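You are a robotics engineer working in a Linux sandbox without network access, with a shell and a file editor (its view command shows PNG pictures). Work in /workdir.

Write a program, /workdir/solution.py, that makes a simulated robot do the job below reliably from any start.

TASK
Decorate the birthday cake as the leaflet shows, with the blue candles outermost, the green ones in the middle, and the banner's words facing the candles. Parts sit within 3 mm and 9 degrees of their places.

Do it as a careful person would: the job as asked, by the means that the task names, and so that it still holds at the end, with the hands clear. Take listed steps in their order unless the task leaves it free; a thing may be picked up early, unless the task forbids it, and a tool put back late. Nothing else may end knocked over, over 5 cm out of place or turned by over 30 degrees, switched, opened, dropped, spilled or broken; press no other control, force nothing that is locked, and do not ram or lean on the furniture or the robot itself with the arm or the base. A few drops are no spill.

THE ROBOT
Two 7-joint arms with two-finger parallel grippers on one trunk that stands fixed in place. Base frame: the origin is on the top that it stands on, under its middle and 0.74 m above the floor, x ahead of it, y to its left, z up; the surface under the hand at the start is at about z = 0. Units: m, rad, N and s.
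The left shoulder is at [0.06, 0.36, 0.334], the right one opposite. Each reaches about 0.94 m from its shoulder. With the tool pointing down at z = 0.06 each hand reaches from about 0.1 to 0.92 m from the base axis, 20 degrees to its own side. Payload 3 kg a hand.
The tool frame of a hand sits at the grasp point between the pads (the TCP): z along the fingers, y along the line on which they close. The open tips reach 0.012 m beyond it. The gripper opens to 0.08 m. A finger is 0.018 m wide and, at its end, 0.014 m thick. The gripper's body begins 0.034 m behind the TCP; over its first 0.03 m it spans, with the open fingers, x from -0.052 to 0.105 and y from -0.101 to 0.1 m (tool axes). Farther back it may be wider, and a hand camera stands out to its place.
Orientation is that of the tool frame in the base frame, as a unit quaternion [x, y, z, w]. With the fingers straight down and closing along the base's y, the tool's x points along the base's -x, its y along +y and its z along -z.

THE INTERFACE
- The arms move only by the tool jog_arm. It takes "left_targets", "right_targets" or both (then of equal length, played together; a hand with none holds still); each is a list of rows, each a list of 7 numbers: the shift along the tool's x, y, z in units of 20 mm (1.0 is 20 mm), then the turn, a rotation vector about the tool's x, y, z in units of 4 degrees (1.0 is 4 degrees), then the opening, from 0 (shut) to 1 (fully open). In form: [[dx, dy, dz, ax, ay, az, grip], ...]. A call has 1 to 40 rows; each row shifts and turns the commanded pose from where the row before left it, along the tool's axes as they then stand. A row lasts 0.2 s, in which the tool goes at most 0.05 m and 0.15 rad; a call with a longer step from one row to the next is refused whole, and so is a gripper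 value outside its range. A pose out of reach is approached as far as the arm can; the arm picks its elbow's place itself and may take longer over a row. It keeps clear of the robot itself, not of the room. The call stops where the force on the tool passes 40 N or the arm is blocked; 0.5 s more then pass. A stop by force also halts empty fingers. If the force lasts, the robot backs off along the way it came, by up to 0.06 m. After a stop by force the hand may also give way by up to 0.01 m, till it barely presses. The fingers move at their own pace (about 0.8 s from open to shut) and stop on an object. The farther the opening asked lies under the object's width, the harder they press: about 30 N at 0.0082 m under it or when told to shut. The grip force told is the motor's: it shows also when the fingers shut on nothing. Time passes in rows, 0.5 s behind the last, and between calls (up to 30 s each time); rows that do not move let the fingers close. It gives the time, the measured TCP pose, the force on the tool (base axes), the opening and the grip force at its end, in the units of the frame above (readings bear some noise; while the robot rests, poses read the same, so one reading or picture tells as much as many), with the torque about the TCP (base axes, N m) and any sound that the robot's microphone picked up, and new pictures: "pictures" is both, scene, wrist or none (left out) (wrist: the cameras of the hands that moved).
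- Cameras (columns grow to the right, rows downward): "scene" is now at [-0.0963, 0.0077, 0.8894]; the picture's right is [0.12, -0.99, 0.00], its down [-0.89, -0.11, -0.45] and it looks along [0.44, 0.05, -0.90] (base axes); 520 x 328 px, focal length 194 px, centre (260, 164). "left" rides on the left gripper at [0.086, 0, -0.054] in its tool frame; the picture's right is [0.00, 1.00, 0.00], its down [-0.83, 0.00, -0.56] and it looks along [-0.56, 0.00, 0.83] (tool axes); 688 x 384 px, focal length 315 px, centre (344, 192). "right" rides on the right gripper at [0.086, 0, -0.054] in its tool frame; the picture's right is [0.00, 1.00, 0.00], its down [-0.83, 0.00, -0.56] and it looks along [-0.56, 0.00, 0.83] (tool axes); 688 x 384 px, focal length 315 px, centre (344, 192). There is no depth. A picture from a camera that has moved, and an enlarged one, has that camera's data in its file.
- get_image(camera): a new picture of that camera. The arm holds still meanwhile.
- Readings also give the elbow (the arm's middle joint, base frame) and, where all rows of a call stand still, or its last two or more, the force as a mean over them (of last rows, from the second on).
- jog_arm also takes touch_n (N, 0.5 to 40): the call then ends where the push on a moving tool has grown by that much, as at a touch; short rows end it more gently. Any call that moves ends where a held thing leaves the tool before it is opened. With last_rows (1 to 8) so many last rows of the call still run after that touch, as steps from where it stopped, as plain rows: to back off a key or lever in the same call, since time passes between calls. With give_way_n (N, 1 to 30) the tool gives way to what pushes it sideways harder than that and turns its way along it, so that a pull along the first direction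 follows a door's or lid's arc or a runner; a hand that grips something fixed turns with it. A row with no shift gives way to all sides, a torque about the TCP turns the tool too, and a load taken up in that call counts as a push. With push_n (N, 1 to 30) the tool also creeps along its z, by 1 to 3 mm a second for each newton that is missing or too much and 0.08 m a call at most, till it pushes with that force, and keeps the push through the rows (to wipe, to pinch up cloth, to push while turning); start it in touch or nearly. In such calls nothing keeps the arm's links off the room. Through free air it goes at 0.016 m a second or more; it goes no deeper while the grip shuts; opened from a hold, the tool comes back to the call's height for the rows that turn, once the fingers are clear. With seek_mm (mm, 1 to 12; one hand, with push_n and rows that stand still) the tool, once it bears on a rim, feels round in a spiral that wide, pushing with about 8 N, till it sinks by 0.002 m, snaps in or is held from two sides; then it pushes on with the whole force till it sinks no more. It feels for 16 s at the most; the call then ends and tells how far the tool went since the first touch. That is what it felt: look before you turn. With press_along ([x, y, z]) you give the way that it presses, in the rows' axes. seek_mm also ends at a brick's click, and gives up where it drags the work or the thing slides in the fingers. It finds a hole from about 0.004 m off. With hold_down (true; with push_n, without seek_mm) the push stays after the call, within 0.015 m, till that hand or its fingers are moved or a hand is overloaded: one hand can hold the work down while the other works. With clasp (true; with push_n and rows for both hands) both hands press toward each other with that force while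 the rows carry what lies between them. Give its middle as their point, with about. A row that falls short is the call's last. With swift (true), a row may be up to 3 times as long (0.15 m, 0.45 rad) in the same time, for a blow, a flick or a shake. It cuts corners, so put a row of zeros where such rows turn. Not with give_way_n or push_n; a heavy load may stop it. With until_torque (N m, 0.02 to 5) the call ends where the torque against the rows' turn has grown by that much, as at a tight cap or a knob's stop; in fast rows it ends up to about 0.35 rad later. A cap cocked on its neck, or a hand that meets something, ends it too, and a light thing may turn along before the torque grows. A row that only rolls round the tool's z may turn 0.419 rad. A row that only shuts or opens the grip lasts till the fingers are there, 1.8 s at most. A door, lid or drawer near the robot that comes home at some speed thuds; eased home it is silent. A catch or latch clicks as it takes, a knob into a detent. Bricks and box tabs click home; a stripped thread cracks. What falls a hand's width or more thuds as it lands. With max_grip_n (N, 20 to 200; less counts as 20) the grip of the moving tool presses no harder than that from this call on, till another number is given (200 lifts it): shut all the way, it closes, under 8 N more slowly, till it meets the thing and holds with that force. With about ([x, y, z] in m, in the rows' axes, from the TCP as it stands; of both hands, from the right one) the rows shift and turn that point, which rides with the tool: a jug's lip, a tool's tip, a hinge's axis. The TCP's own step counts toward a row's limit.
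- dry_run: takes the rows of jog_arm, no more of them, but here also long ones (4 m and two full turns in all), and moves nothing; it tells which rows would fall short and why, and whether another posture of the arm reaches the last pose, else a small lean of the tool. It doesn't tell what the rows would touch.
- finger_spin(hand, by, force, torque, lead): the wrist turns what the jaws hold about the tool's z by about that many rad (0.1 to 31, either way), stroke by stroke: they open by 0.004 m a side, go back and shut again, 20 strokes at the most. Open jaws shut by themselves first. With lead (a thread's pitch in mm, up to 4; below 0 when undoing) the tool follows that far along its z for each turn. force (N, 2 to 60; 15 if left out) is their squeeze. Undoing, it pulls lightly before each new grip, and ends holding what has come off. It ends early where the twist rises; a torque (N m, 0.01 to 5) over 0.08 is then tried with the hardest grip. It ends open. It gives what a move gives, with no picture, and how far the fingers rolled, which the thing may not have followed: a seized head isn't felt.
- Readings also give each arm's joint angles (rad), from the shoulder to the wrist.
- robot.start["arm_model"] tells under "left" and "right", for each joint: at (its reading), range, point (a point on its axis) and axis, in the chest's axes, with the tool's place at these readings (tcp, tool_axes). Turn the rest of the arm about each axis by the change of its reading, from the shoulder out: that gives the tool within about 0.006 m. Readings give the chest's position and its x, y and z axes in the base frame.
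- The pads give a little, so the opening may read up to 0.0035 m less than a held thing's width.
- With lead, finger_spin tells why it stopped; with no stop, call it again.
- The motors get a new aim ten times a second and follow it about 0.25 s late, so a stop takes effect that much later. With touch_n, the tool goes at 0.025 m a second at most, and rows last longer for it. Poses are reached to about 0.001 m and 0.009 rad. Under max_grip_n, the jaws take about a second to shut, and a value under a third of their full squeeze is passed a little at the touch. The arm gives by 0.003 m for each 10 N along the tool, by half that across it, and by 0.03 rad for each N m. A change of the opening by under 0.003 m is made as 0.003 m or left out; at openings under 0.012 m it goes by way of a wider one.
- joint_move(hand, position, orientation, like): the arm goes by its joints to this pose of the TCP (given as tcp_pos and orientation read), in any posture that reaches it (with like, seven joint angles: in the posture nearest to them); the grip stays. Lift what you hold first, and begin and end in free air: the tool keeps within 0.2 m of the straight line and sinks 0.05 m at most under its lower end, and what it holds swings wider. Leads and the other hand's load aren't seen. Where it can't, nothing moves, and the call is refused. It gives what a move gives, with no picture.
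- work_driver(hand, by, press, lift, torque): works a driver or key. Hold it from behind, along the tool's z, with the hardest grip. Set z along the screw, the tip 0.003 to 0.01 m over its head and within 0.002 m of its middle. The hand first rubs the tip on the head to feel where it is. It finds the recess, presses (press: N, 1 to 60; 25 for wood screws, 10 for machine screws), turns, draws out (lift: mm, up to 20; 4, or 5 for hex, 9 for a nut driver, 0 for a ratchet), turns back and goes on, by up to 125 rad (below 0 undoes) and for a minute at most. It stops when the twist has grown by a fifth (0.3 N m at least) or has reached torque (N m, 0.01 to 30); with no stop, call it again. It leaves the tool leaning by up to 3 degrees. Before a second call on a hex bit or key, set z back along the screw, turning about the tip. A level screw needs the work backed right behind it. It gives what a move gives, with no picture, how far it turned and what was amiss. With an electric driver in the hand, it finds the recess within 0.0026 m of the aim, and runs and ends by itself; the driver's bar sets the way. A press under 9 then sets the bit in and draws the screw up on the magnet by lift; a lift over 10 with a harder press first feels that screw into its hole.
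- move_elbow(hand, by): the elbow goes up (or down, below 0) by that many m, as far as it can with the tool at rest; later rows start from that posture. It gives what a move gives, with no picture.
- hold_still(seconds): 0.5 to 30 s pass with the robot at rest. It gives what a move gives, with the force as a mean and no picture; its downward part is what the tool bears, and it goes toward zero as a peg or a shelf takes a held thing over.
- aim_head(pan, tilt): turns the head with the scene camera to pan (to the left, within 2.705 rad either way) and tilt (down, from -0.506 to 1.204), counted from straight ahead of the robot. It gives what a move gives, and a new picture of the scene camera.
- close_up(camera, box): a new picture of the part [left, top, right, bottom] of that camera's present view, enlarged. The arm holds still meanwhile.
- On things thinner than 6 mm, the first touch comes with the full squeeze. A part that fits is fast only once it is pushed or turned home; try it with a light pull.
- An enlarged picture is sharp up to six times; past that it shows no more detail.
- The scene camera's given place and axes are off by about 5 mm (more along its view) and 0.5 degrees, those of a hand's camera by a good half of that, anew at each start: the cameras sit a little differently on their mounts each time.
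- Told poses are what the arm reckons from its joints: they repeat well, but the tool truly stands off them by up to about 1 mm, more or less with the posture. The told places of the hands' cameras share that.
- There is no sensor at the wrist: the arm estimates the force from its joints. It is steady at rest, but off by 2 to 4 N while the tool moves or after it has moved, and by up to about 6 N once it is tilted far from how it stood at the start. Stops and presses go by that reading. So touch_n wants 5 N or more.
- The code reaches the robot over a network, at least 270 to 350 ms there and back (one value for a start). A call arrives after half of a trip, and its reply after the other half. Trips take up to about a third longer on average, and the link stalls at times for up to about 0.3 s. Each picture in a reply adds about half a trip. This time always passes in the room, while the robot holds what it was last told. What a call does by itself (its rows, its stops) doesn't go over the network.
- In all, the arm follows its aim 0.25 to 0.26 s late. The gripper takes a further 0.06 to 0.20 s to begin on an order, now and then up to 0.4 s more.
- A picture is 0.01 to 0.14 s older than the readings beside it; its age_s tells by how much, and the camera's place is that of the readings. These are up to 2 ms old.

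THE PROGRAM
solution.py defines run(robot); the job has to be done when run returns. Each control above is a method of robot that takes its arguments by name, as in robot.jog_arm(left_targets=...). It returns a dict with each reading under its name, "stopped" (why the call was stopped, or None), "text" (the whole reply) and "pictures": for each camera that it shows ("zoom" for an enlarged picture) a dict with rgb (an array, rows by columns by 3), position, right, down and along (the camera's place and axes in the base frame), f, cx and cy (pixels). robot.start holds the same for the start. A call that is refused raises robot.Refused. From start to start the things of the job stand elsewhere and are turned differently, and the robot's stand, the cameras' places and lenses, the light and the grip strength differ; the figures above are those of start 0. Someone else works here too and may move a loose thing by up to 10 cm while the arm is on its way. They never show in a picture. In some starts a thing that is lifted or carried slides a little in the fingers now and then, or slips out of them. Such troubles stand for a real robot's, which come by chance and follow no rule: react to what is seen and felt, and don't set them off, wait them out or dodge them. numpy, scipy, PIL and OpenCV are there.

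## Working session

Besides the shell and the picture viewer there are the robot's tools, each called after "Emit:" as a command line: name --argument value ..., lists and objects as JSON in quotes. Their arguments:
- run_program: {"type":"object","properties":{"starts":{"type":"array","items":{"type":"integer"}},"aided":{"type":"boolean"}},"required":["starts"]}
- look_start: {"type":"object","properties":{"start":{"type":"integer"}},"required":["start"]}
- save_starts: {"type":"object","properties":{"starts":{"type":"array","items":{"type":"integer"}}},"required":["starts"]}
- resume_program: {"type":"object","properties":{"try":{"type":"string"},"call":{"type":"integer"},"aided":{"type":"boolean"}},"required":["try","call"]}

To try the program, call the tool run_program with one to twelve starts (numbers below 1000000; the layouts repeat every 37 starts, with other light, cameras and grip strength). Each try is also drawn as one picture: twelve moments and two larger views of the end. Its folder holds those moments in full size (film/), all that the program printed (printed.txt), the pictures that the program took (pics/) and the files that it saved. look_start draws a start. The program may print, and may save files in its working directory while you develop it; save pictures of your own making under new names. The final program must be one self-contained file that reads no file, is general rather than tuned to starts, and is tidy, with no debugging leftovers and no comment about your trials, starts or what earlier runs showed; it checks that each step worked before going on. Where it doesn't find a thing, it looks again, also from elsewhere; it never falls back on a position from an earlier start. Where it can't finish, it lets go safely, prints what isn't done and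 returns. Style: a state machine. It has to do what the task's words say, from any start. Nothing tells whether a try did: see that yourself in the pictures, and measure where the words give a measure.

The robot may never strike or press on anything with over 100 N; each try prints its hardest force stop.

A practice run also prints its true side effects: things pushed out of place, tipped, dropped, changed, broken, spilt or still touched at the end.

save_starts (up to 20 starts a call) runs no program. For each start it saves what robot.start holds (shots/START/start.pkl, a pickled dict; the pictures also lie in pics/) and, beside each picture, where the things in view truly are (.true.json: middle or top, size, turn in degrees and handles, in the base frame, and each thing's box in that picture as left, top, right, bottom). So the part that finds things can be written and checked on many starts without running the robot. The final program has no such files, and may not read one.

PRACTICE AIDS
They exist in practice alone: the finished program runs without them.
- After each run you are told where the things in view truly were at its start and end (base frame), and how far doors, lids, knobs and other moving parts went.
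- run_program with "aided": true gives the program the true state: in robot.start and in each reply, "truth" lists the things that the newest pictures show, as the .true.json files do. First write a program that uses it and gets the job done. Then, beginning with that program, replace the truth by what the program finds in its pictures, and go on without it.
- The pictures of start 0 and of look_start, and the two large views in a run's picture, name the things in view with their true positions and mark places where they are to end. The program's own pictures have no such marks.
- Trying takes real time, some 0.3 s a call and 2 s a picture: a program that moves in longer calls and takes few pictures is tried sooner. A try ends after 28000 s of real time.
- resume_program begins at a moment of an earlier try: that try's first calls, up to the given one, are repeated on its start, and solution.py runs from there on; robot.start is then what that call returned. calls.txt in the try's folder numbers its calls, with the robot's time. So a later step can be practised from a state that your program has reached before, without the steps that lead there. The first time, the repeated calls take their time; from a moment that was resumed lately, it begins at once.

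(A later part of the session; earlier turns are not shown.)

```bash
cd /workdir; cat src/h_plan.py; sed -n 290,298p src/j_job.py
```

```text
# ---------------------------------------------------------------- choosing holds

STANDOFF = 0.05  # behind a hold, along the tool
RISE = 0.05  # of the entry over the standoff
LIFT = 0.08
HOVER = 5 * MM  # of a part over its seat
PASS_COST = 3.0
AWKWARD = 6.0  # a cost of seating a part that is not put up with


@dataclass
class Reach:
    """A way for a hand to come to a part or its seat, with the postures at entry, standoff, hold and lift."""
    hand: str
    hold: Hold
    tool: Pose
    q: np.ndarray
    cost: float


def stations_of(tool):
    standoff = tool.shifted(-STANDOFF * tool.z)
    return [standoff.shifted(RISE * UP), standoff, tool, tool.shifted(LIFT * UP)]


def reaches(space, hand, poses, holds, costs, near, most):
    """The best reach for each of the holds on a part that may count as being at any of the poses."""
    found = []
    for opening in {hold.opening for hold in holds}:
        which, spin = grid([i for i, hold in enumerate(holds) if hold.opening == opening], np.arange(len(poses.p)))
        tools = poses[spin] @ join([hold.tool for hold in holds])[which]
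        cost = np.broadcast_to(costs, (len(poses.p), len(holds)))[spin, which]
        found += [Reach(hand, holds[which[p.index]], tools[p.index], p.q, p.cost)
                  for p in postures(space, hand, stations_of(tools), opening, cost, near, which, most=most)]
    return sorted(found, key=lambda reach: reach.cost)


def pinches(space, hand, part, near, rng, count=700):
    """Reaches that nip a lying part from above, whichever way it lies: good enough to drag it."""
    points, centre = part.pose.to_world(part.shape.balls[:, :3]), part.pose.at(*part.shape.centroid)
    found = []
    for width in (0.024, 0.036, 0.05, 0.07):
        opening = Hold(Pose(), width, 0.0).opening
        yaw, lean, roll, along, across = rng.uniform(-1, 1, (5, count)) * [[np.pi], [0.9], [0.12], [0.006], [0.5]]
        axes = turn(UP, yaw) @ turn(EY, lean) @ turn(EX, roll) @ TOOL_DOWN
        across *= width - 0.02
        tools = Pose(centre, axes) @ Pose(np.stack([along, across, np.full(count, -PAD_MIDDLE)], -1))
        lowest = tools.to_world(hand_points(opening))[..., 2].min(-1)
        tools = tools.shifted((points[:, 2].min() + 2 * MM - lowest)[:, None] * UP)
        local, core = tools.to_local(points), tools.to_local(centre[None])[:, 0]
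        play = np.min([hand_distance(local + back * UP, opening).min(-1) for back in (0, 0.012, 0.025)], axis=0)
        fits = (play > 2.5 * MM) & (np.abs(core[:, 0]) < 6 * MM) & (core[:, 2] < 11 * MM)
        cost = 2 * np.abs(tools.y @ part.pose.z) + lean ** 2 + 40 * np.abs(across) + 100 * np.abs(core[:, 0])
        stations = [*stations_of(tools)[:3], stations_of(tools)[1]]
        for p in postures(space, hand, stations, opening, np.where(fits, cost, np.inf), near, most=1):
            found.append(Reach(hand, Hold(part.pose.inverse() @ tools[p.index], width, 0.0, False),
                               tools[p.index], p.q, p.cost))
    return found


def cramping(space, spots):
    """How much stands in the way of a hand that comes down on the spots."""
    rings = np.concatenate([radius * heading(circle(12)) + rise * UP
                            for radius, rise in ((0.025, 0.015), (0.045, 0.025), (0.07, 0.045), (0.11, 0.05))])
    return 12 * (space.distance(spots[:, None] + rings) < 0.012).mean(-1)


def rake_stroke(table, space, hand, load, part, rng, count=4000):
    """Postures and tool poses with which a held stick sweeps a part into the open, or None."""
    centre = part.pose.at(*part.shape.centroid)
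    bearing, slope, spin = rng.uniform(-np.pi, np.pi, (3, count))
    lean, lead, push = rng.uniform((0, 0.012, 0.035), (1.1, 0.04, 0.08), (count, 3)).T[..., None]
    way, axis = heading(bearing), np.cos(lean) * UP + np.sin(lean) * heading(slope)
    spot = np.array([*centre[:2], part.corners[:, 2].min()])
    tips = spot - lead * way + 0.01 * UP - 0.005 * axis / np.cos(lean)
    start = Pose(tips, swing(UP, axis) @ turn(UP, spin)) @ load.hold.tool
    stroke = [start.shifted(share * (lead + push) * way) for share in (0, 0.25, 0.5, 0.75, 1)]
    path = [start.shifted(LIFT * UP), *stroke, stroke[-1].shifted(0.035 * UP)]
    cost = sum(cramping(space, spot + share * push * way) for share in (0.4, 1))
    cost += np.abs(dot(axis, way)) - lean[:, 0] + 30 * lead[:, 0]
    stick = moved_balls(load.hold.tool.inverse(), load.part.shape.balls)[::2, :3]
    for tools, touched in zip(path, [[]] * 2 + [[part]] * 5):
        live = np.nonzero(np.isfinite(cost))[0]
        gaps = table.space([load.part, *touched]).distance(tools[live].to_world(stick)).min(-1, initial=1)
        cost[live[gaps < 1.5 * MM]] = np.inf
    for posture in postures(space, hand, path, load.hold.opening, cost, least=3 * MM, most=1):
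        return posture.q, [tools[posture.index] for tools in stroke]
    return None


def seating_cost(kind, hold):
    """Upright holds are better, and so are those from which the hand's camera sees past the part to its seat."""
    view = View(hold.tool @ CAMERA_MOUNT, FOCAL_LENGTH, PICTURE_SIZE / 2)
    points = np.concatenate([kind.tips, kind.tips - 0.012 * UP])
    fingers = Thing(hand_shape(round(hold.width, 3), 6), hold.tool)
    seen = view.contains(view.project(points), 15) & ~fingers.hides(points, view.pose.p, MM)
    steep = np.clip((32 * DEG - angle_between(view.pose.p, UP)) / (10 * DEG), 0, 1)
    return hold.cost + 0.3 * angle_between(hold.tool.z, -UP) ** 2 + max(steep, 2 - 2 * seen.mean())


def seat_reaches(table, space, hand, seat, holds, drop, whims=0.0):
    """The best reach for each of the holds at which a part is let go so far above its seat."""
    marks = table.marks(seat)
    poses = table.seat_pose(seat, marks) @ seat.kind.spins
    hovering = poses.shifted((seat.sink + HOVER) * UP)[:, None] @ join([hold.tool for hold in holds])
    eyes = (hovering @ CAMERA_MOUNT).p.reshape(-1, 3)
    screens = table.screens(marks + table.spare_parts(seat.kind, seat.colour))
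    seen = np.mean([in_sight(screens, eyes, mouth + 3 * MM * UP, 2 * MM) for mouth in mouths_of(marks)], axis=0)
    costs = [seating_cost(seat.kind, hold) for hold in holds] + 1.5 * (1 - seen).reshape(-1, len(holds))
    return reaches(space, hand, poses.shifted(drop * UP), holds, costs + whims, None, len(holds))


def is_in_reach(table, seat):
    """Whether a hand will get at the seat when it is its turn."""
    table, seat = table.before(seat)
    holds = [hold for hold in seat.kind.holds if angle_between(hold.tool.z, -UP) < 50 * DEG]
    found = (seat_reaches(table, table.space(), hand, seat, holds, seat.kind.drop) for hand in HANDS)
    return any(best and best[0].cost < AWKWARD for best in found)


def shove(table, space, hand, merit, near, rng, count=40000):
    """The best way to push the cake by the edge of its board: postures and tool poses, with a cost; or None.

    The space is without the cake; merit tells how welcome shifts are.
    """
    centre = table.cake.pose.p
    bearing, skew, lean, roll, aslant = rng.uniform(-1, 1, (5, count)) * [[np.pi], [1.2], [0.75], [0.4], [0.35]]
    outward, way = heading(bearing), -heading(bearing + aslant)
    axes = turn(UP, bearing + skew + np.pi * rng.integers(2, size=count)) @ turn(EY, lean) @ turn(EX, roll) @ TOOL_DOWN
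    tips = Pose(R=axes).to_world(box_edges(hand_boxes(0.0)[[0, 1, 3, 4]], 0.02))
    lowest = tips[..., 2].min(1, keepdims=True)
    front = np.where(tips[..., 2] < lowest + 9 * MM, dot(tips, outward[:, None]), 1).min(1, keepdims=True)
    tools = Pose(centre + (DRUM_RADIUS - front) * outward + (2.5 * MM - lowest) * UP, axes)
    lengths = rng.uniform(0.025, 0.06, (count, 1))
    shifts = lengths * unit(0.3 * way + 0.7 * dot(way, outward)[:, None] * outward)
    gains = merit(shifts)
    live = np.nonzero(gains > 0.1 * gains.max(initial=0))[0]
    whole = table.space()
    soft = replace(whole, low=whole.low - 4 * MM * UP, drums=whole.drums[:-1])
    gaps = soft.hand_clearance(tools[live], 0.0)
    rims = (centre + shifts[live])[:, None] + DRUM_RADIUS * heading(circle(36)) + 0.01 * UP
    free = (gaps > 6 * MM) & (space.solid_distance(rims).min(1) > 0.008)
    cost = np.full(count, np.inf)
    cost[live[free]] = -100 * gains[live[free]]
    start, end = tools.shifted(0.008 * outward), tools.shifted(lengths * way)
    back = end.shifted(0.012 * outward)
    stations = [start.shifted((0.02 * outward + 0.1 * UP)), start, end, back, back.shifted(0.02 * outward + 0.1 * UP)]
    for posture in postures(space, hand, stations, 0.0, cost, near, least=2 * MM, most=1):
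        return posture.cost, hand, posture.q, [station[posture.index] for station in stations], shifts[posture.index]
    return None


def can_pass(kind, first, second):
    """A rough test whether two hands find room on the part with these holds."""
    others = kind.spins @ second.tool
    apart = norm(others.at(0, 0, PAD_MIDDLE) - first.tool.at(0, 0, PAD_MIDDLE)) > 0.02
    return (apart & (angle_between(others.z, first.tool.z) > 85 * DEG)).any()


def onward_costs(table, space, seat):
    """For each hand and hold, what it costs to seat the part from there, with up to two passes."""
    kind, holds = seat.kind, seat.kind.holds
    costs = {hand: np.full(len(holds), np.inf) for hand in HANDS}
    for hand in HANDS:
        for reach in seat_reaches(table, space, hand, seat, holds, kind.drop):
            costs[hand][holds.index(reach.hold)] = reach.cost
    passes = np.array([[PASS_COST + a.cost if can_pass(kind, a, b) else np.inf for b in holds] for a in holds])
    for _ in range(2):
        costs = {hand: np.minimum(costs[hand], (passes + costs[OTHER[hand]]).min(1)) for hand in HANDS}
    return costs


def pass_stations(tool):
    return [tool.shifted(-back * tool.z) for back in (0.075, 0.03, 0)]


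def pass_plans(space, giver, held, part, onward, rng, count=5000):
    """Yields ways to pass the part on: the giver's reach and the taker's, the best first."""
    taker, kind = OTHER[giver], part.kind
    which, spin = grid(np.nonzero(np.isfinite(onward))[0], np.arange(kind.turns))
    if not len(which):
        return
    takes = held.tool.inverse() @ kind.spins[spin] @ join([hold.tool for hold in kind.holds])[which]
    gaps = np.zeros(len(which))
    for opening in {hold.opening for hold in kind.holds}:
        alike = np.array([kind.holds[i].opening == opening for i in which])
        if alike.any():
            gaps[alike] = hand_gaps(takes[alike], opening, held.opening)
    pair_costs = np.where(gaps > 1.5 * MM, onward[which] + 1.5 * np.maximum(1 - gaps / 0.005, 0), np.inf)
    pair_costs += np.maximum(angle_between(takes.z, -UP) - 60 * DEG, 0)
    if np.isinf(pair_costs.min()):
        return
    chances = np.exp(pair_costs.min() - pair_costs)
    pair = rng.choice(len(which), count, p=chances / chances.sum())
    across = unit(-SIDE[giver] * EY + 0.35 * rng.normal(size=(count, 3)))
    axes = turn(across, rng.uniform(-np.pi, np.pi, count)) @ swing(unit(UP - takes.z[pair]), across)
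    gives = Pose(rng.uniform((0.25, -0.2, 0.18), (0.55, 0.2, 0.4), (count, 3)), axes)
    tools = gives @ takes[pair]
    sights = [unit(gives.p - pose.at(*CAMERA_MOUNT.p)) for pose in (gives, tools)]
    costs = pair_costs[pair] + least_strain(taker, tools) + 3 * gives.p[:, 2] + dot(*sights) ** 2
    costs[space.distance(gives.p) < 0.06] = np.inf
    backs = gives.shifted(-STANDOFF * gives.z)
    for give in postures(space, giver, [gives, backs], held.opening, costs, least=0.02, most=40):
        hold, tool = kind.holds[which[pair[give.index]]], tools[[give.index]]
        stations = pass_stations(tool)
        if sweep_clearance(space, stations, hold.opening)[0] < 0.02:
            continue
        shared = space.with_arm(giver, give.q[0], held.opening)
        for take in postures(shared, taker, stations, hold.opening):
            yield (Reach(giver, held, gives[give.index], give.q, give.cost),
                   Reach(taker, hold, tool[0], take.q, onward[which[pair[give.index]]]))


def hand_gaps(tools, opening, other_opening):
    """Between a hand that comes to the tool poses and another hand at the origin."""
    gaps = np.zeros(len(tools.p))
    facing = tools.z[:, 2] < 0.1
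    tools = tools[facing]
    gaps[facing] = np.min([np.minimum(hand_distance(at.to_world(hand_points(opening)), other_opening).min(-1),
                                      hand_distance(at.to_local(hand_points(other_opening)), opening).min(-1))
                           for at in (tools, tools.shifted(-0.015 * tools.z))], axis=0)
    return gaps
                for share in (0, 0.15, 0.3, 0.5, 0.75, 1)]
        spots = self.part.middle + shifts
        spots[:, 2] = table.ground(spots)
        end = Pose((tool.p + shifts) + (spots[:, 2:] - table.ground(self.part.middle[None])) * UP, path[-1].R)
        cost = cramping(crew.fixed_space([self.part]), spots) + 4 * norm(shifts) + 20 * rises[:, 0] + 60 * spots[:, 2]
        for tools in path[1:]:
            gap = replace(space, low=space.low - UP).distance((tools @ crew.load.hold.tool.inverse()).at(*self.part.shape.middle))
            cost += 100 * np.maximum(self.part.shape.radius - gap, 0)
        cost[(spots[:, 0] < 0.18) | (end.p[:, 2] > path[-1].p[:, 2])] = np.inf
```

```bash
cd /workdir; cat src/b_arm.py src/d_body.py; cat src/f_kit.py
```

```text
# ---------------------------------------------------------------- the arms

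HANDS = ("left", "right")
OTHER = {"left": "right", "right": "left"}
SIDE = {"left": 1.0, "right": -1.0}
SHOULDER = {hand: np.array([0.06, 0.36 * SIDE[hand], 0.334]) for hand in HANDS}
LINKS = ((0, 0, 0), (0, 0, -1), (0, 0.316, 1), (0.0825, 0, 1),
         (-0.0825, 0.384, -1), (0, 0, 1), (0.088, 0, 1))  # offset, length, quarter twists
WRIST_TO_TOOL = 0.207
JOINT_LOW = np.array([-2.862, -1.727, -2.862, 0.105, -2.862, -0.575, -3.647])
JOINT_HIGH = np.array([2.862, 1.727, 2.862, 3.036, 2.862, 3.124, 2.076])
FULL_OPENING = 0.08


def link_poses(hand, q):
    """The frames of the seven links and of the tool, along the last array axis."""
    mirror = -SIDE[hand]
    angles = q * np.array([mirror, 1, mirror, -1, mirror, -1, mirror]) + np.pi * (np.arange(7) == 5)
    x, y, z, p = (np.broadcast_to(v, q.shape[:-1] + (3,)) for v in (EX, EY, UP, SHOULDER[hand]))
    places, axes = [], []
    for i, (offset, length, twist) in enumerate(LINKS):
        if twist:
            y, z = twist * z, -twist * y
        p = p + offset * x + length * z
        c, s = np.cos(angles[..., i, None]), np.sin(angles[..., i, None])
        x, y = c * x + s * y, c * y - s * x
        places.append(p)
        axes.append(np.stack([x, y, z], -1))
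    places.append(p + WRIST_TO_TOOL * z)
    axes.append(np.stack([-x, -y, z], -1))
    return Pose(np.stack(places, -2), np.stack(axes, -3))


def tool_pose(hand, q):
    links = link_poses(hand, q)
    return Pose(links.p[..., 7, :], links.R[..., 7, :, :])


def elbow_swivel(hand, q):
    """How far the elbow is swung from its highest place, about the shoulder-wrist line."""
    links = link_poses(hand, q)
    line, elbow = unit(links.p[..., 4, :] - SHOULDER[hand]), links.p[..., 3, :] - SHOULDER[hand]
    top = unit(UP - line[..., 2:] * line)
    return np.arctan2(dot(elbow, np.cross(line, top)), dot(elbow, top))


def natural_wrist(hand, tool):
    """The flange's place from the shoulder, and the usual direction of the last link's offset."""
    flange = tool.p - WRIST_TO_TOOL * tool.z - SHOULDER[hand]
    lean = unit(flange) - 0.7 * UP
    return flange, unit(lean - dot(lean, tool.z)[..., None] * tool.z)


def twist_of(hand, q):
    """The arm's free motion as one number: the elbow's swivel plus the wrist's turn round the tool."""
    links, tool = link_poses(hand, q), tool_pose(hand, q)
    _, usual = natural_wrist(hand, tool)
    offset = links.x[..., 5, :]
    return elbow_swivel(hand, q) + np.arctan2(dot(offset, np.cross(usual, tool.z)), dot(offset, usual))


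def joints_for(hand, tool, twist):
    """Inverse kinematics for a given twist (see twist_of); NaN where the pose is out of reach."""
    flange, usual = natural_wrist(hand, tool)
    z7, sideways = tool.z, np.cross(usual, tool.z)
    upper, lower = np.hypot(0.316, 0.0825), np.hypot(0.384, 0.0825)
    twist = np.asarray(twist, float)[..., None] + 0 * flange[..., :1]
    spin, before = 0.3 * twist, None
    for _ in range(9):
        x6 = np.cos(spin) * usual + np.sin(spin) * sideways
        wrist = flange - 0.088 * x6
        reach = norm(wrist)[..., None]
        line = wrist / reach
        top = unit(UP - line[..., 2:] * line)
        out = np.cos(twist - spin) * top + np.sin(twist - spin) * np.cross(line, top)
        cosine = np.clip((upper ** 2 + reach ** 2 - lower ** 2) / (2 * upper * reach), -1, 1)
        elbow = cosine * line + np.sqrt(1 - cosine ** 2) * out
        z4, z6 = np.cross(line, out), np.cross(z7, x6)
        forearm = unit(wrist - upper * elbow)
        z5 = (0.384 * forearm - 0.0825 * np.cross(z4, forearm)) / lower
        skew = dot(z5, z6)[..., None]
        slope = 1.5 if before is None else (skew - before[1]) / (spin - before[0] + 1e-12)
        before = spin, skew
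        spin = spin - np.clip(skew / np.maximum(slope, 0.2), -0.5, 0.5)
    z3 = (0.316 * elbow + 0.0825 * np.cross(z4, elbow)) / upper
    x3 = np.cross(z3, z4)
    q1, q2 = np.arctan2(z3[..., 1], z3[..., 0]), np.arccos(np.clip(z3[..., 2], -1, 1))
    z2 = heading(q1 + np.pi / 2)
    q3 = np.arctan2(dot(x3, z2), dot(x3, np.cross(z2, z3)))
    flip = np.abs(q3) > np.pi / 2
    q1, q2, q3 = wrap(q1 + flip * np.pi), np.where(flip, -q2, q2), wrap(q3 + flip * np.pi)
    q4 = np.arctan2(dot(z5, x3), dot(z5, z3)) % (2 * np.pi)
    q5 = np.arctan2(dot(z6, np.cross(z5, z4)), dot(z6, z4))
    q6 = np.arctan2(dot(z5, x6), dot(z5, z7))
    mirror = -SIDE[hand]
    q7 = wrap(mirror * np.arctan2(-dot(tool.x, z6), -dot(tool.x, x6)) + np.pi / 4) - np.pi / 4
    q = np.stack([mirror * q1, q2, mirror * q3, q4, mirror * q5, q6, q7], -1)
    failed = (np.abs(skew[..., 0]) > 1e-3) | (reach[..., 0] > upper + lower - 0.004)
    return np.where(failed[..., None], np.nan, q)


def joint_room(q):
    """The distance to the nearest joint limit or stretched posture; negative when out of reach."""
    room = np.minimum(q - JOINT_LOW, JOINT_HIGH - q).min(-1)
    return np.nan_to_num(np.minimum(room, q[..., 3] - 0.6), nan=-1.0)


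# ---------------------------------------------------------------- cameras and motion

CAMERA_MOUNT = Pose((0.086, 0, -0.054), np.array([[0, -0.8267, -0.5627], [1, 0, 0], [0, -0.5627, 0.8267]]))
PICTURE_SIZE = np.array([688, 384])
FOCAL_LENGTH = 315
EDGE_BINS = 12
# Colours as the logarithms of red over green and of green over blue.
COLOURS = {"grey": (0, 0), "cream": (0.06, 0.15), "wood": (0.19, 0.35), "brown": (0.53, 0.6),
           "pink": (0.55, -0.14), "red": (1.25, -0.3), "yellow": (0.25, 0.9), "teal": (-0.45, 0.04),
           "blue": (-0.4, -0.27), "green": (-0.35, 0.6)}


class View:
    """A picture with the camera that took it, and what stood in its way."""

    def __init__(self, pose, f, centre, rgb=None):
        self.pose, self.f, self.centre, self.rgb = pose, f, np.asarray(centre, float), rgb
        self.size = PICTURE_SIZE if rgb is None else np.array(rgb.shape[1::-1])
        self.doubt = 0.8 * MM  # how far the picture may lie off
        self.offset = np.zeros(3)  # by which its place has been corrected
        self.in_way = []  # the robot's own parts that may hide things
        self.screens = []  # things that may hide others
        self.cast = 0.0  # the colour that grey takes on

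    def without(self, *things):
        """The same view, for finding these things themselves."""
        view = copy(self)
        view.screens = [screen for screen in self.screens if screen not in things]
        return view

    def shift(self, offset, doubt):
        self.pose, self.offset, self.doubt = self.pose.shifted(offset), self.offset + offset, doubt

    def project(self, points):
        local = (points - self.pose.p) @ self.pose.R
        return self.centre + self.f * local[..., :2] / np.maximum(local[..., 2:], 1e-3)

    def rays(self, pixels):
        flat = (np.asarray(pixels, float) - self.centre) / self.f
        return unit(np.concatenate([flat, np.ones_like(flat[..., :1])], -1) @ self.pose.R.T)

    def on_level(self, pixels, height):
        """Where the rays through pixels meet a level plane."""
        rays = self.rays(pixels)
        return self.pose.p + rays * ((height - self.pose.p[2]) / np.minimum(rays[..., 2], -1e-3))[..., None]

    def scale_at(self, point):
        """Pixels to the metre."""
        return self.f / max((point - self.pose.p) @ self.pose.z, 0.02)

    def contains(self, pixels, border=0):
        return ((pixels >= border) & (pixels <= self.size - 1 - border)).all(-1)

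    def shows(self, points, margin=0.8 * MM):
        seen = self.contains(self.project(points), 2)
        seen[seen] = in_sight(self.in_way + self.screens, points[seen], self.pose.p, margin)
        return seen

    def outline_length(self, thing):
        """How many millimetres of a thing's outline are in sight."""
        return thing.shape.outline(thing.pose, self.without(thing)).lengths.sum()

    def sample(self, image, pixels):
        if not len(pixels):
            return np.zeros(0)
        flat = np.asarray(pixels, np.float32).reshape(len(pixels), -1, 2)
        values = cv2.remap(image, flat, None, cv2.INTER_LINEAR, borderMode=cv2.BORDER_REPLICATE)
        return values.reshape(pixels.shape[:-1] + image.shape[2:])

    @cached_property
    def logs(self):
        return np.log(cv2.GaussianBlur(self.rgb.astype(np.float32), (0, 0), 0.7 + self.f / 2000) + 6)

    @property
    def chroma(self):
        return self.logs[..., :2] - self.logs[..., 1:]

    @cached_property
    def colour_numbers(self):
        chroma = self.chroma - self.cast
        return np.uint8(np.argmin([norm(chroma - np.float32(colour)) for colour in COLOURS.values()], axis=0))

    def mask(self, colour):
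        """Where the picture shows a colour. White is grey that is brighter than what lies round it."""
        if colour == "light":
            return self.logs[..., 1]
        if colour != "white":
            return np.float32(self.colour_numbers == list(COLOURS).index(colour))
        reach = 2 * int(9 * self.f / FOCAL_LENGTH) + 1
        above = cv2.morphologyEx(self.logs[..., 2], cv2.MORPH_TOPHAT, np.ones((reach, reach)))
        ground = cv2.blur(cv2.morphologyEx(self.logs[..., 2], cv2.MORPH_CLOSE, np.ones((5, 5))), (3 * reach, 3 * reach))
        return self.mask("grey") * (above > 0.3) * (self.logs[..., 2] > ground + 0.1)

    @cached_property
    def tensor(self):
        """The squared colour gradient (xx, xy, yy), in units of the picture's grain."""
        r, g, b = np.moveaxis(np.sqrt(self.rgb.astype(np.float32) + 10), -1, 0)
        tensor = 0
        for channel in (r + g + b, r - g, r + g - 2 * b):
            smooth = cv2.GaussianBlur(channel, (0, 0), 1.3)
            gx, gy = cv2.Sobel(smooth, -1, 1, 0), cv2.Sobel(smooth, -1, 0, 1)
            grain = max(1.48 * np.median(np.abs([gx[::3, ::3], gy[::3, ::3]])), 0.02)
            tensor = tensor + np.stack([gx * gx, gx * gy, gy * gy], -1) / np.float32(grain ** 2)
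        return tensor

    @cached_property
    def edge_distance(self):
        """For each bin of directions, the distance in pixels to the nearest edge that runs that way."""
        xx, xy, yy = np.moveaxis(self.tensor, -1, 0)
        angle = np.arctan2(2 * xy, xx - yy) / 2
        strength = 10 * np.sqrt((xx + yy + np.hypot(xx - yy, 2 * xy)) / 2)
        edges = cv2.Canny(np.int16(strength * np.cos(angle)), np.int16(strength * np.sin(angle)),
                          38, 65, L2gradient=True) > 0
        edges &= strength > 1.2 * cv2.GaussianBlur(strength, (0, 0), 3) + 15
        apart = np.abs(wrap(2 * angle[edges] - circle(EDGE_BINS)[:, None])) / 2
        clear = np.ones((EDGE_BINS,) + edges.shape, np.uint8)
        clear[:, edges] = apart > 15 * DEG
        return np.array([np.minimum(cv2.distanceTransform(c, cv2.DIST_L2, 3), 255) for c in clear], np.uint8)


def in_sight(screens, points, eye, margin):
    """Which of the straight lines from the eye to the points pass all screens."""
    seen = np.ones(len(points), bool)
    for screen in screens:
        seen[seen] = ~screen.hides(points[seen], eye, margin)
    return seen


def as_list(values):
    return [float(v) for v in values]


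class Body:
    """The robot's controls, and what is known of its state."""

    def __init__(self, robot):
        self.robot = robot
        self.tool, self.q, self.opening, self.force = {}, {}, {}, {}
        self.read(robot.start)
        self.aim = dict(self.tool)  # the commanded poses
        self.grip = dict(self.opening)  # the commanded openings
        self.mount_error = {hand: Pose() for hand in HANDS}
        self.cast = {hand: 0.0 for hand in HANDS}
        self.refused = []

    def read(self, reply):
        for hand in HANDS:
            if hand + "_tcp_pos" in reply:
                axes = Rotation.from_quat(reply[hand + "_orientation"]).as_matrix()
                self.tool[hand] = Pose(reply[hand + "_tcp_pos"], axes)
                self.q[hand] = np.array(reply[hand + "_joint angles"])
                self.opening[hand] = round(reply[hand + "_opening"], 4)
                self.force[hand] = np.array(reply[hand + "_contact_force"])

    def jog(self, hand, *targets, speed=0.2, opening=None, **options):
        """Moves along straight lines through the targets. Returns why it stopped early, or None."""
        if opening is not None:
            self.grip[hand] = opening
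        grip = float(np.clip(self.grip[hand] / FULL_OPENING, 0, 1))
        poses = [self.aim[hand]]
        for target in targets or poses[:1]:
            distance, angle = poses[-1].gap_to(target)
            count = int(max(distance / min(0.2 * speed, 0.048), angle / 0.12)) + 1
            line = poses[-1].toward(target, np.arange(1, count + 1) / count)
            poses += [line[i] for i in range(count)]
        steps = [a.inverse() @ b for a, b in zip(poses, poses[1:])]
        rows = [as_list([*s.p / 0.02, *rotation_vector(s.R) / (4 * DEG), grip]) for s in steps]
        for first in range(0, len(rows), 40):
            reply = self.robot.jog_arm(**{hand + "_targets": rows[first:first + 40]}, **options)
            self.read(reply)
            self.aim[hand] = poses[min(first + 40, len(rows))]
            if reply["stopped"]:
                self.aim[hand] = self.tool[hand]
                return reply["stopped"]
        return None

    def joint_move(self, hand, q, splits=3):
        """Goes straight to a posture; a move that is refused as a whole is made in pieces. Returns its success."""
        target = tool_pose(hand, q)
        try:
            reply = self.robot.joint_move(hand=hand, position=as_list(target.p), like=as_list(q),
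                                          orientation=as_list(Rotation.from_matrix(target.R).as_quat()))
        except self.robot.Refused:
            if not splits:
                self.refused.append((hand, q))
                return False
            return all(self.joint_move(hand, piece, splits - 1) for piece in ((self.q[hand] + q) / 2, q))
        self.read(reply)
        self.aim[hand] = self.tool[hand] if reply["stopped"] else target
        if reply["stopped"]:
            raise Trouble(f"the {hand} arm was stopped on its way: {reply['stopped']}")
        return True

    def view_from(self, hand, picture):
        """The picture's own axes are fresher than the last reading; its place is taken from that reading."""
        axes = np.stack([picture["right"], picture["down"], picture["along"]], -1)
        self.tool[hand] = Pose(self.tool[hand].p, Rotation.from_matrix(axes).as_matrix() @ CAMERA_MOUNT.R.T)
        centre = np.array([picture["cx"], picture["cy"]]) - 0.5
        view = View(self.camera(hand), picture["f"], centre, picture["rgb"])
        view.cast = self.cast[hand]
        return view

    def camera(self, hand):
        return self.tool[hand] @ CAMERA_MOUNT @ self.mount_error[hand]

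    def picture(self, hand, box=None):
        if box is None:
            return self.view_from(hand, self.robot.get_image(camera=hand)["pictures"][hand])
        reply = self.robot.close_up(camera=hand, box=[int(round(v)) for v in box])
        return self.view_from(hand, reply["pictures"]["zoom"])

    def close_up(self, hand, points, margin):
        """An enlarged picture of the hand's camera that takes in the points and a margin round them."""
        view, size = View(self.camera(hand), FOCAL_LENGTH, PICTURE_SIZE / 2), PICTURE_SIZE
        points = np.atleast_2d(points)
        pixels = view.project(points)
        low, high = pixels.min(0), pixels.max(0)
        share = ((high - low + 2 * margin * view.scale_at(points.mean(0))) / size).max()
        half = np.clip(share, 1 / 6, 1) * size / 2
        middle = np.clip((low + high) / 2, half, size - half)
        return self.picture(hand, [*(middle - half), *(middle + half)])


def view_poses(target, eyes, rng, spread=0.7):
    """Tool poses that put the hand's camera at the eyes, with the target somewhere in its clear field."""
    count = len(eyes)
    ray = unit(np.stack([rng.uniform(-0.9, 0.9, count) * spread, rng.uniform(-0.6, 0.3, count) * spread,
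                         np.ones(count)], -1))
    sight = unit(target - eyes)
    axes = turn(sight, rng.uniform(-np.pi, np.pi, count)) @ swing(ray, sight)
    return Pose(eyes, axes) @ CAMERA_MOUNT.inverse()


# ---------------------------------------------------------------- the kit

# Parts have their origin at the lower end and their z along the axis. Sizes are in millimetres.
SPIKE = lathe((0.4, 0), (2, 3.6), (2, 22.5))
ROSE_SHAPE = Shape(SPIKE, lathe((11.4, 22), (13.4, 28), (13.6, 34), (9.5, 39), (5, 41.5), slack=0.8))
HOLDER_SHAPE = Shape(SPIKE, lathe((8, 22), (10.6, 24.4), (10.6, 25), slack=0.5), lathe((7, 24.5), (7, 37)))
POST_SHAPE = Shape(lathe((1.5, 0), (3, 3), (3, 147), (1.5, 150)), lathe((6, 112), (6, 117)))
CANDLE_SHAPE = Shape(lathe((3, 0), (4, 1.5), (4, 66), (1.5, 69), slack=0.1), lathe((0.4, 68), (0.4, 74), sides=6))


def star_ray(angle):
    rim = [(radius * np.sin(angle + by), 21 + radius * np.cos(angle + by))
           for radius, by in ((0, 0), (7.6, -36 * DEG), (17, 0), (7.6, 36 * DEG))]
    return Solid([(x, y, z) for x, z in rim for y in (-3, 3)])


STAR_SHAPE = Shape(lathe((6, 0), (6, 10)), *map(star_ray, circle(5)))
BANNER_SHAPE = Shape(block((-50, -1.5, 0), (50, 1.5, 28)), block((-55, -1.5, 13), (55, 1.5, 25)),
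                     *(lathe((7, 13), (7, 25), at=(x, 0)) for x in (-60, 60)))

PAD_MIDDLE = 3.25 * MM
FINGER_PLAY = 5 * MM  # between an opened finger and the part
LEANS = DEG * np.array([0, 22, -22, 45, -45, 66, -66, 90, -90, 114, -114, 135, -135, 158, -158, 180])
STEEP_LEANS = np.concatenate([LEANS[:9], DEG * np.array([11, -11, 33, -33])])


@dataclass(eq=False)
class Hold:
    """A way to hold a part: the tool's pose in the part's frame."""
    tool: Pose
    width: float
    cost: float
    firm: bool = True  # otherwise it is only good for dragging the part

    @property
    def opening(self):
        return round(max(self.width + 2 * FINGER_PLAY, 0.016), 4)

    def suits(self, shape):
        """Whether the hand clears the part, shut and on its way in."""
        points = self.tool.to_local(np.concatenate([shape.corners, shape.edges[0][::3]]))
        return (hand_distance(points, self.width + 2 * MM).min() > 0.3 * MM
                and all(hand_distance(points + back * UP, self.opening).min() > MM for back in (0, 0.015, 0.03)))


def holds_on(width, height, leans=LEANS, depths=(0,), cost=0.0, clear=0, x=0, closing=np.eye(3)):
    """Holds whose pads centre on the height, or with clear (+1, -1) stay just above or below it."""
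    holds = []
    for lean, depth in zip(*grid(leans, depths)):
        axes = closing @ turn(EY, lean) @ TOOL_DOWN
        extent = 6 + 4.25 * (abs(np.sin(lean)) + abs(np.cos(lean))) - clear * depth * np.cos(lean)
        point = MM * np.array([x, 0, height + clear * extent])
        holds.append(Hold(Pose(point - (PAD_MIDDLE + depth * MM) * axes[:, 2], axes), width * MM, cost + 0.15 * depth))
    return holds


@dataclass(eq=False)
class Kind:
    name: str
    shape: Shape
    colour: str
    turns: int  # in so many turns about its axis it looks the same
    mouth: float  # the height on the part at which it begins to enter its seat
    sink: float  # how far it goes in from there
    drop: float  # how far above its place it is let go
    rests: dict  # the tilts at which it can lie about, in degrees, each with how odd that would be
    offered: list  # holds, some of which may not fit

    @property
    def is_round(self):
        return self.turns > 2

    @property
    def tips(self):
        """The points of the part that enter its seat first."""
        return MM * np.array([(x, 0, 0) for x in ((-60, 60) if self is BANNER else (0,))]) + self.mouth * UP

    def oddness(self, pose):
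        """How unlikely it is that the part lies so tilted."""
        tilt = angle_between(pose.z, UP) / DEG
        return min(odd + ((tilt - abs(rest)) / 6) ** 2 for rest, odd in self.rests.items())

    @cached_property
    def holds(self):
        return [hold for hold in self.offered if hold.suits(self.shape)]

    @cached_property
    def spins(self):
        return Pose(R=turn(UP, circle(self.turns)))


LEVEL, FLAT = {90: 0}, {90: 0, -90: 0}
HALF_TURN = turn(UP, np.pi)
SPIKE_HOLDS = holds_on(4, 20.5, LEANS[5:], clear=-1)
CARD_HOLDS = [hold for side in (np.eye(3), HALF_TURN) for x in (0, -14, 14, -28, 28)
              for hold in holds_on(3, 22.5, DEG * np.array([0, 22, -22, 33, -33, 45, -45]), cost=abs(x) / 25, x=x,
                                   closing=side)]
SLEEVE_HOLDS = [hold for side in (np.eye(3), HALF_TURN) for x in (-60, 60)
                for hold in holds_on(14, 19, LEANS[3:9], cost=1.5, x=x, closing=side)]

ROSE = Kind("rose", ROSE_SHAPE, "red", 24, 0, 22 * MM, 3 * MM, {68: 0, 143: 0, 179: 0, 105: 12},
            holds_on(28, 35, LEANS[:9]) + SPIKE_HOLDS)
HOLDER = Kind("candle holder", HOLDER_SHAPE, "white", 24, 0, 22 * MM, 2.5 * MM, {68: 0, 110: 0, 179: 5, 8: 12, 40: 12, 143: 12},
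              holds_on(14, 25, STEEP_LEANS, (0, 3), clear=1) + SPIKE_HOLDS)
POST = Kind("post", POST_SHAPE, "yellow", 24, 0, 40 * MM, 3 * MM, LEVEL,
            holds_on(6, 134, LEANS[:9], (0, 5)) + holds_on(6, 80, LEANS[3:13], (0, 5), cost=0.3))
CANDLE = Kind("candle", CANDLE_SHAPE, "", 24, 0, 10 * MM, 2 * MM, LEVEL,
              holds_on(8, 55, LEANS[:9], (0, 6.3)) + holds_on(8, 22, LEANS[3:], (0, 6.3), cost=0.5))
STAR = Kind("star", STAR_SHAPE, "yellow", 2, 0, 10 * MM, 1.5 * MM, FLAT,
            holds_on(6, 24, LEANS[:9]) + holds_on(12, 12, LEANS[5:], cost=1, clear=-1))
BANNER = Kind("banner", BANNER_SHAPE, "teal", 1, 13 * MM, 33 * MM, 2 * MM, FLAT,
              CARD_HOLDS + SLEEVE_HOLDS)
STICKS = POST, CANDLE  # that can serve as a rake

# The cake, with x along the banner and y from the candles toward it.
CAKE_TOP = 87 * MM
CAKE_SHAPE = Shape(lathe((125, 0), (125, 12), sides=36), lathe((101, 12), (101, 83), sides=36))
DRUM_RADIUS = 0.125  # of the board under it
BEADS = with_radius(0.096 * heading(circle(72)) + 0.0885 * UP, 0.0062)
ROSE_SPOTS = ((0, -14), (-34, 8), (34, 8))
POST_SPOTS = ((-60, 48), (60, 48))
CANDLE_SPOTS = {(-68.6, -18.4): "blue", (-50.2, -50.2): "yellow", (-18.4, -68.6): "green",
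                (18.4, -68.6): "green", (50.2, -50.2): "yellow", (68.6, -18.4): "blue"}
RING_PATTERN = Pattern("pink", 0.096 * heading(circle(48)) + 0.09 * UP,
                       np.resize([0.086, 0.076], 48)[:, None] * heading(circle(48)) + 0.09 * UP)


def hole(kind, spot=(0, 0)):
    radius = {POST: 3.4, CANDLE: 4.4}.get(kind, 2.6)
    return lathe((radius, -1), (radius, -0.95), at=spot, slack=0.15, sides=16)


# The stand that holds the posts, stars, banner and candles, with the places of these.
STAND_TOP, STAND_SINK = 25 * MM, 19 * MM
STAND_SHAPE = Shape(block((-95, -90, 0), (95, 90, 24), slack=0.5), step=4 * MM)
STOCK = ([(POST, (x, 68, 6)) for x in (-75.5, 75.5)] + [(STAR, (x, 70, 29)) for x in (-28, 28)]
         + [(BANNER, (0, 26, 24))] + [(CANDLE, (x, y, 6)) for x in (-60, 0, 60) for y in (-20, -65)])
PEGS = with_radius(MM * np.array([(x, y, z) for x, y in ((-28, 70), (28, 70), (-60, 26), (60, 26))
                                  for z in (30, 38, 46)]), 0.004)
BOARD_SHAPE = Shape(block((-95, -85, 0), (95, 85, 30), slack=0.5), step=4 * MM)
RACK_SHAPE = Shape(block((-108, -108, 0), (108, 108, 110)))
BOARD_PATTERN = border_pattern("wood", *polygon_border(
    [(-95, -90, 20), (95, -90, 20), (95, 90, 20), (-95, 90, 20), (-95, -90, 20)], 9), (24, 6, 14))
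BANNER_PATTERN = Pattern("teal", MM * np.stack(grid(np.arange(-60, 61, 10), [23, 26, 29], [38, 50]), -1),
                         MM * np.stack(grid(np.arange(-60, 61, 10), [-23, -26, -29], [38, 50]), -1))

# A leaflet stands like a tent; x runs from its foot toward its ridge.
LEAFLET_SHAPE = Shape(Solid([(x, y, z) for x, z in ((-96, 0), (96, 265), (200, 0)) for y in (-210, 210)]))
LEAFLET_PATTERN = border_pattern("light", *polygon_border(
    [(30, 210, 174), (-96, 210, 0), (-96, -210, 0), (30, -210, 174)], 15), (4, 9, 4, 16))
ARM_BASE_SHAPE = Shape(lathe((80, 0), (80, 60), (62, 150)), block((-160, -98, 0), (25, 98, 25)),
                       block((-160, -80, 0), (0, 80, 140)))
```

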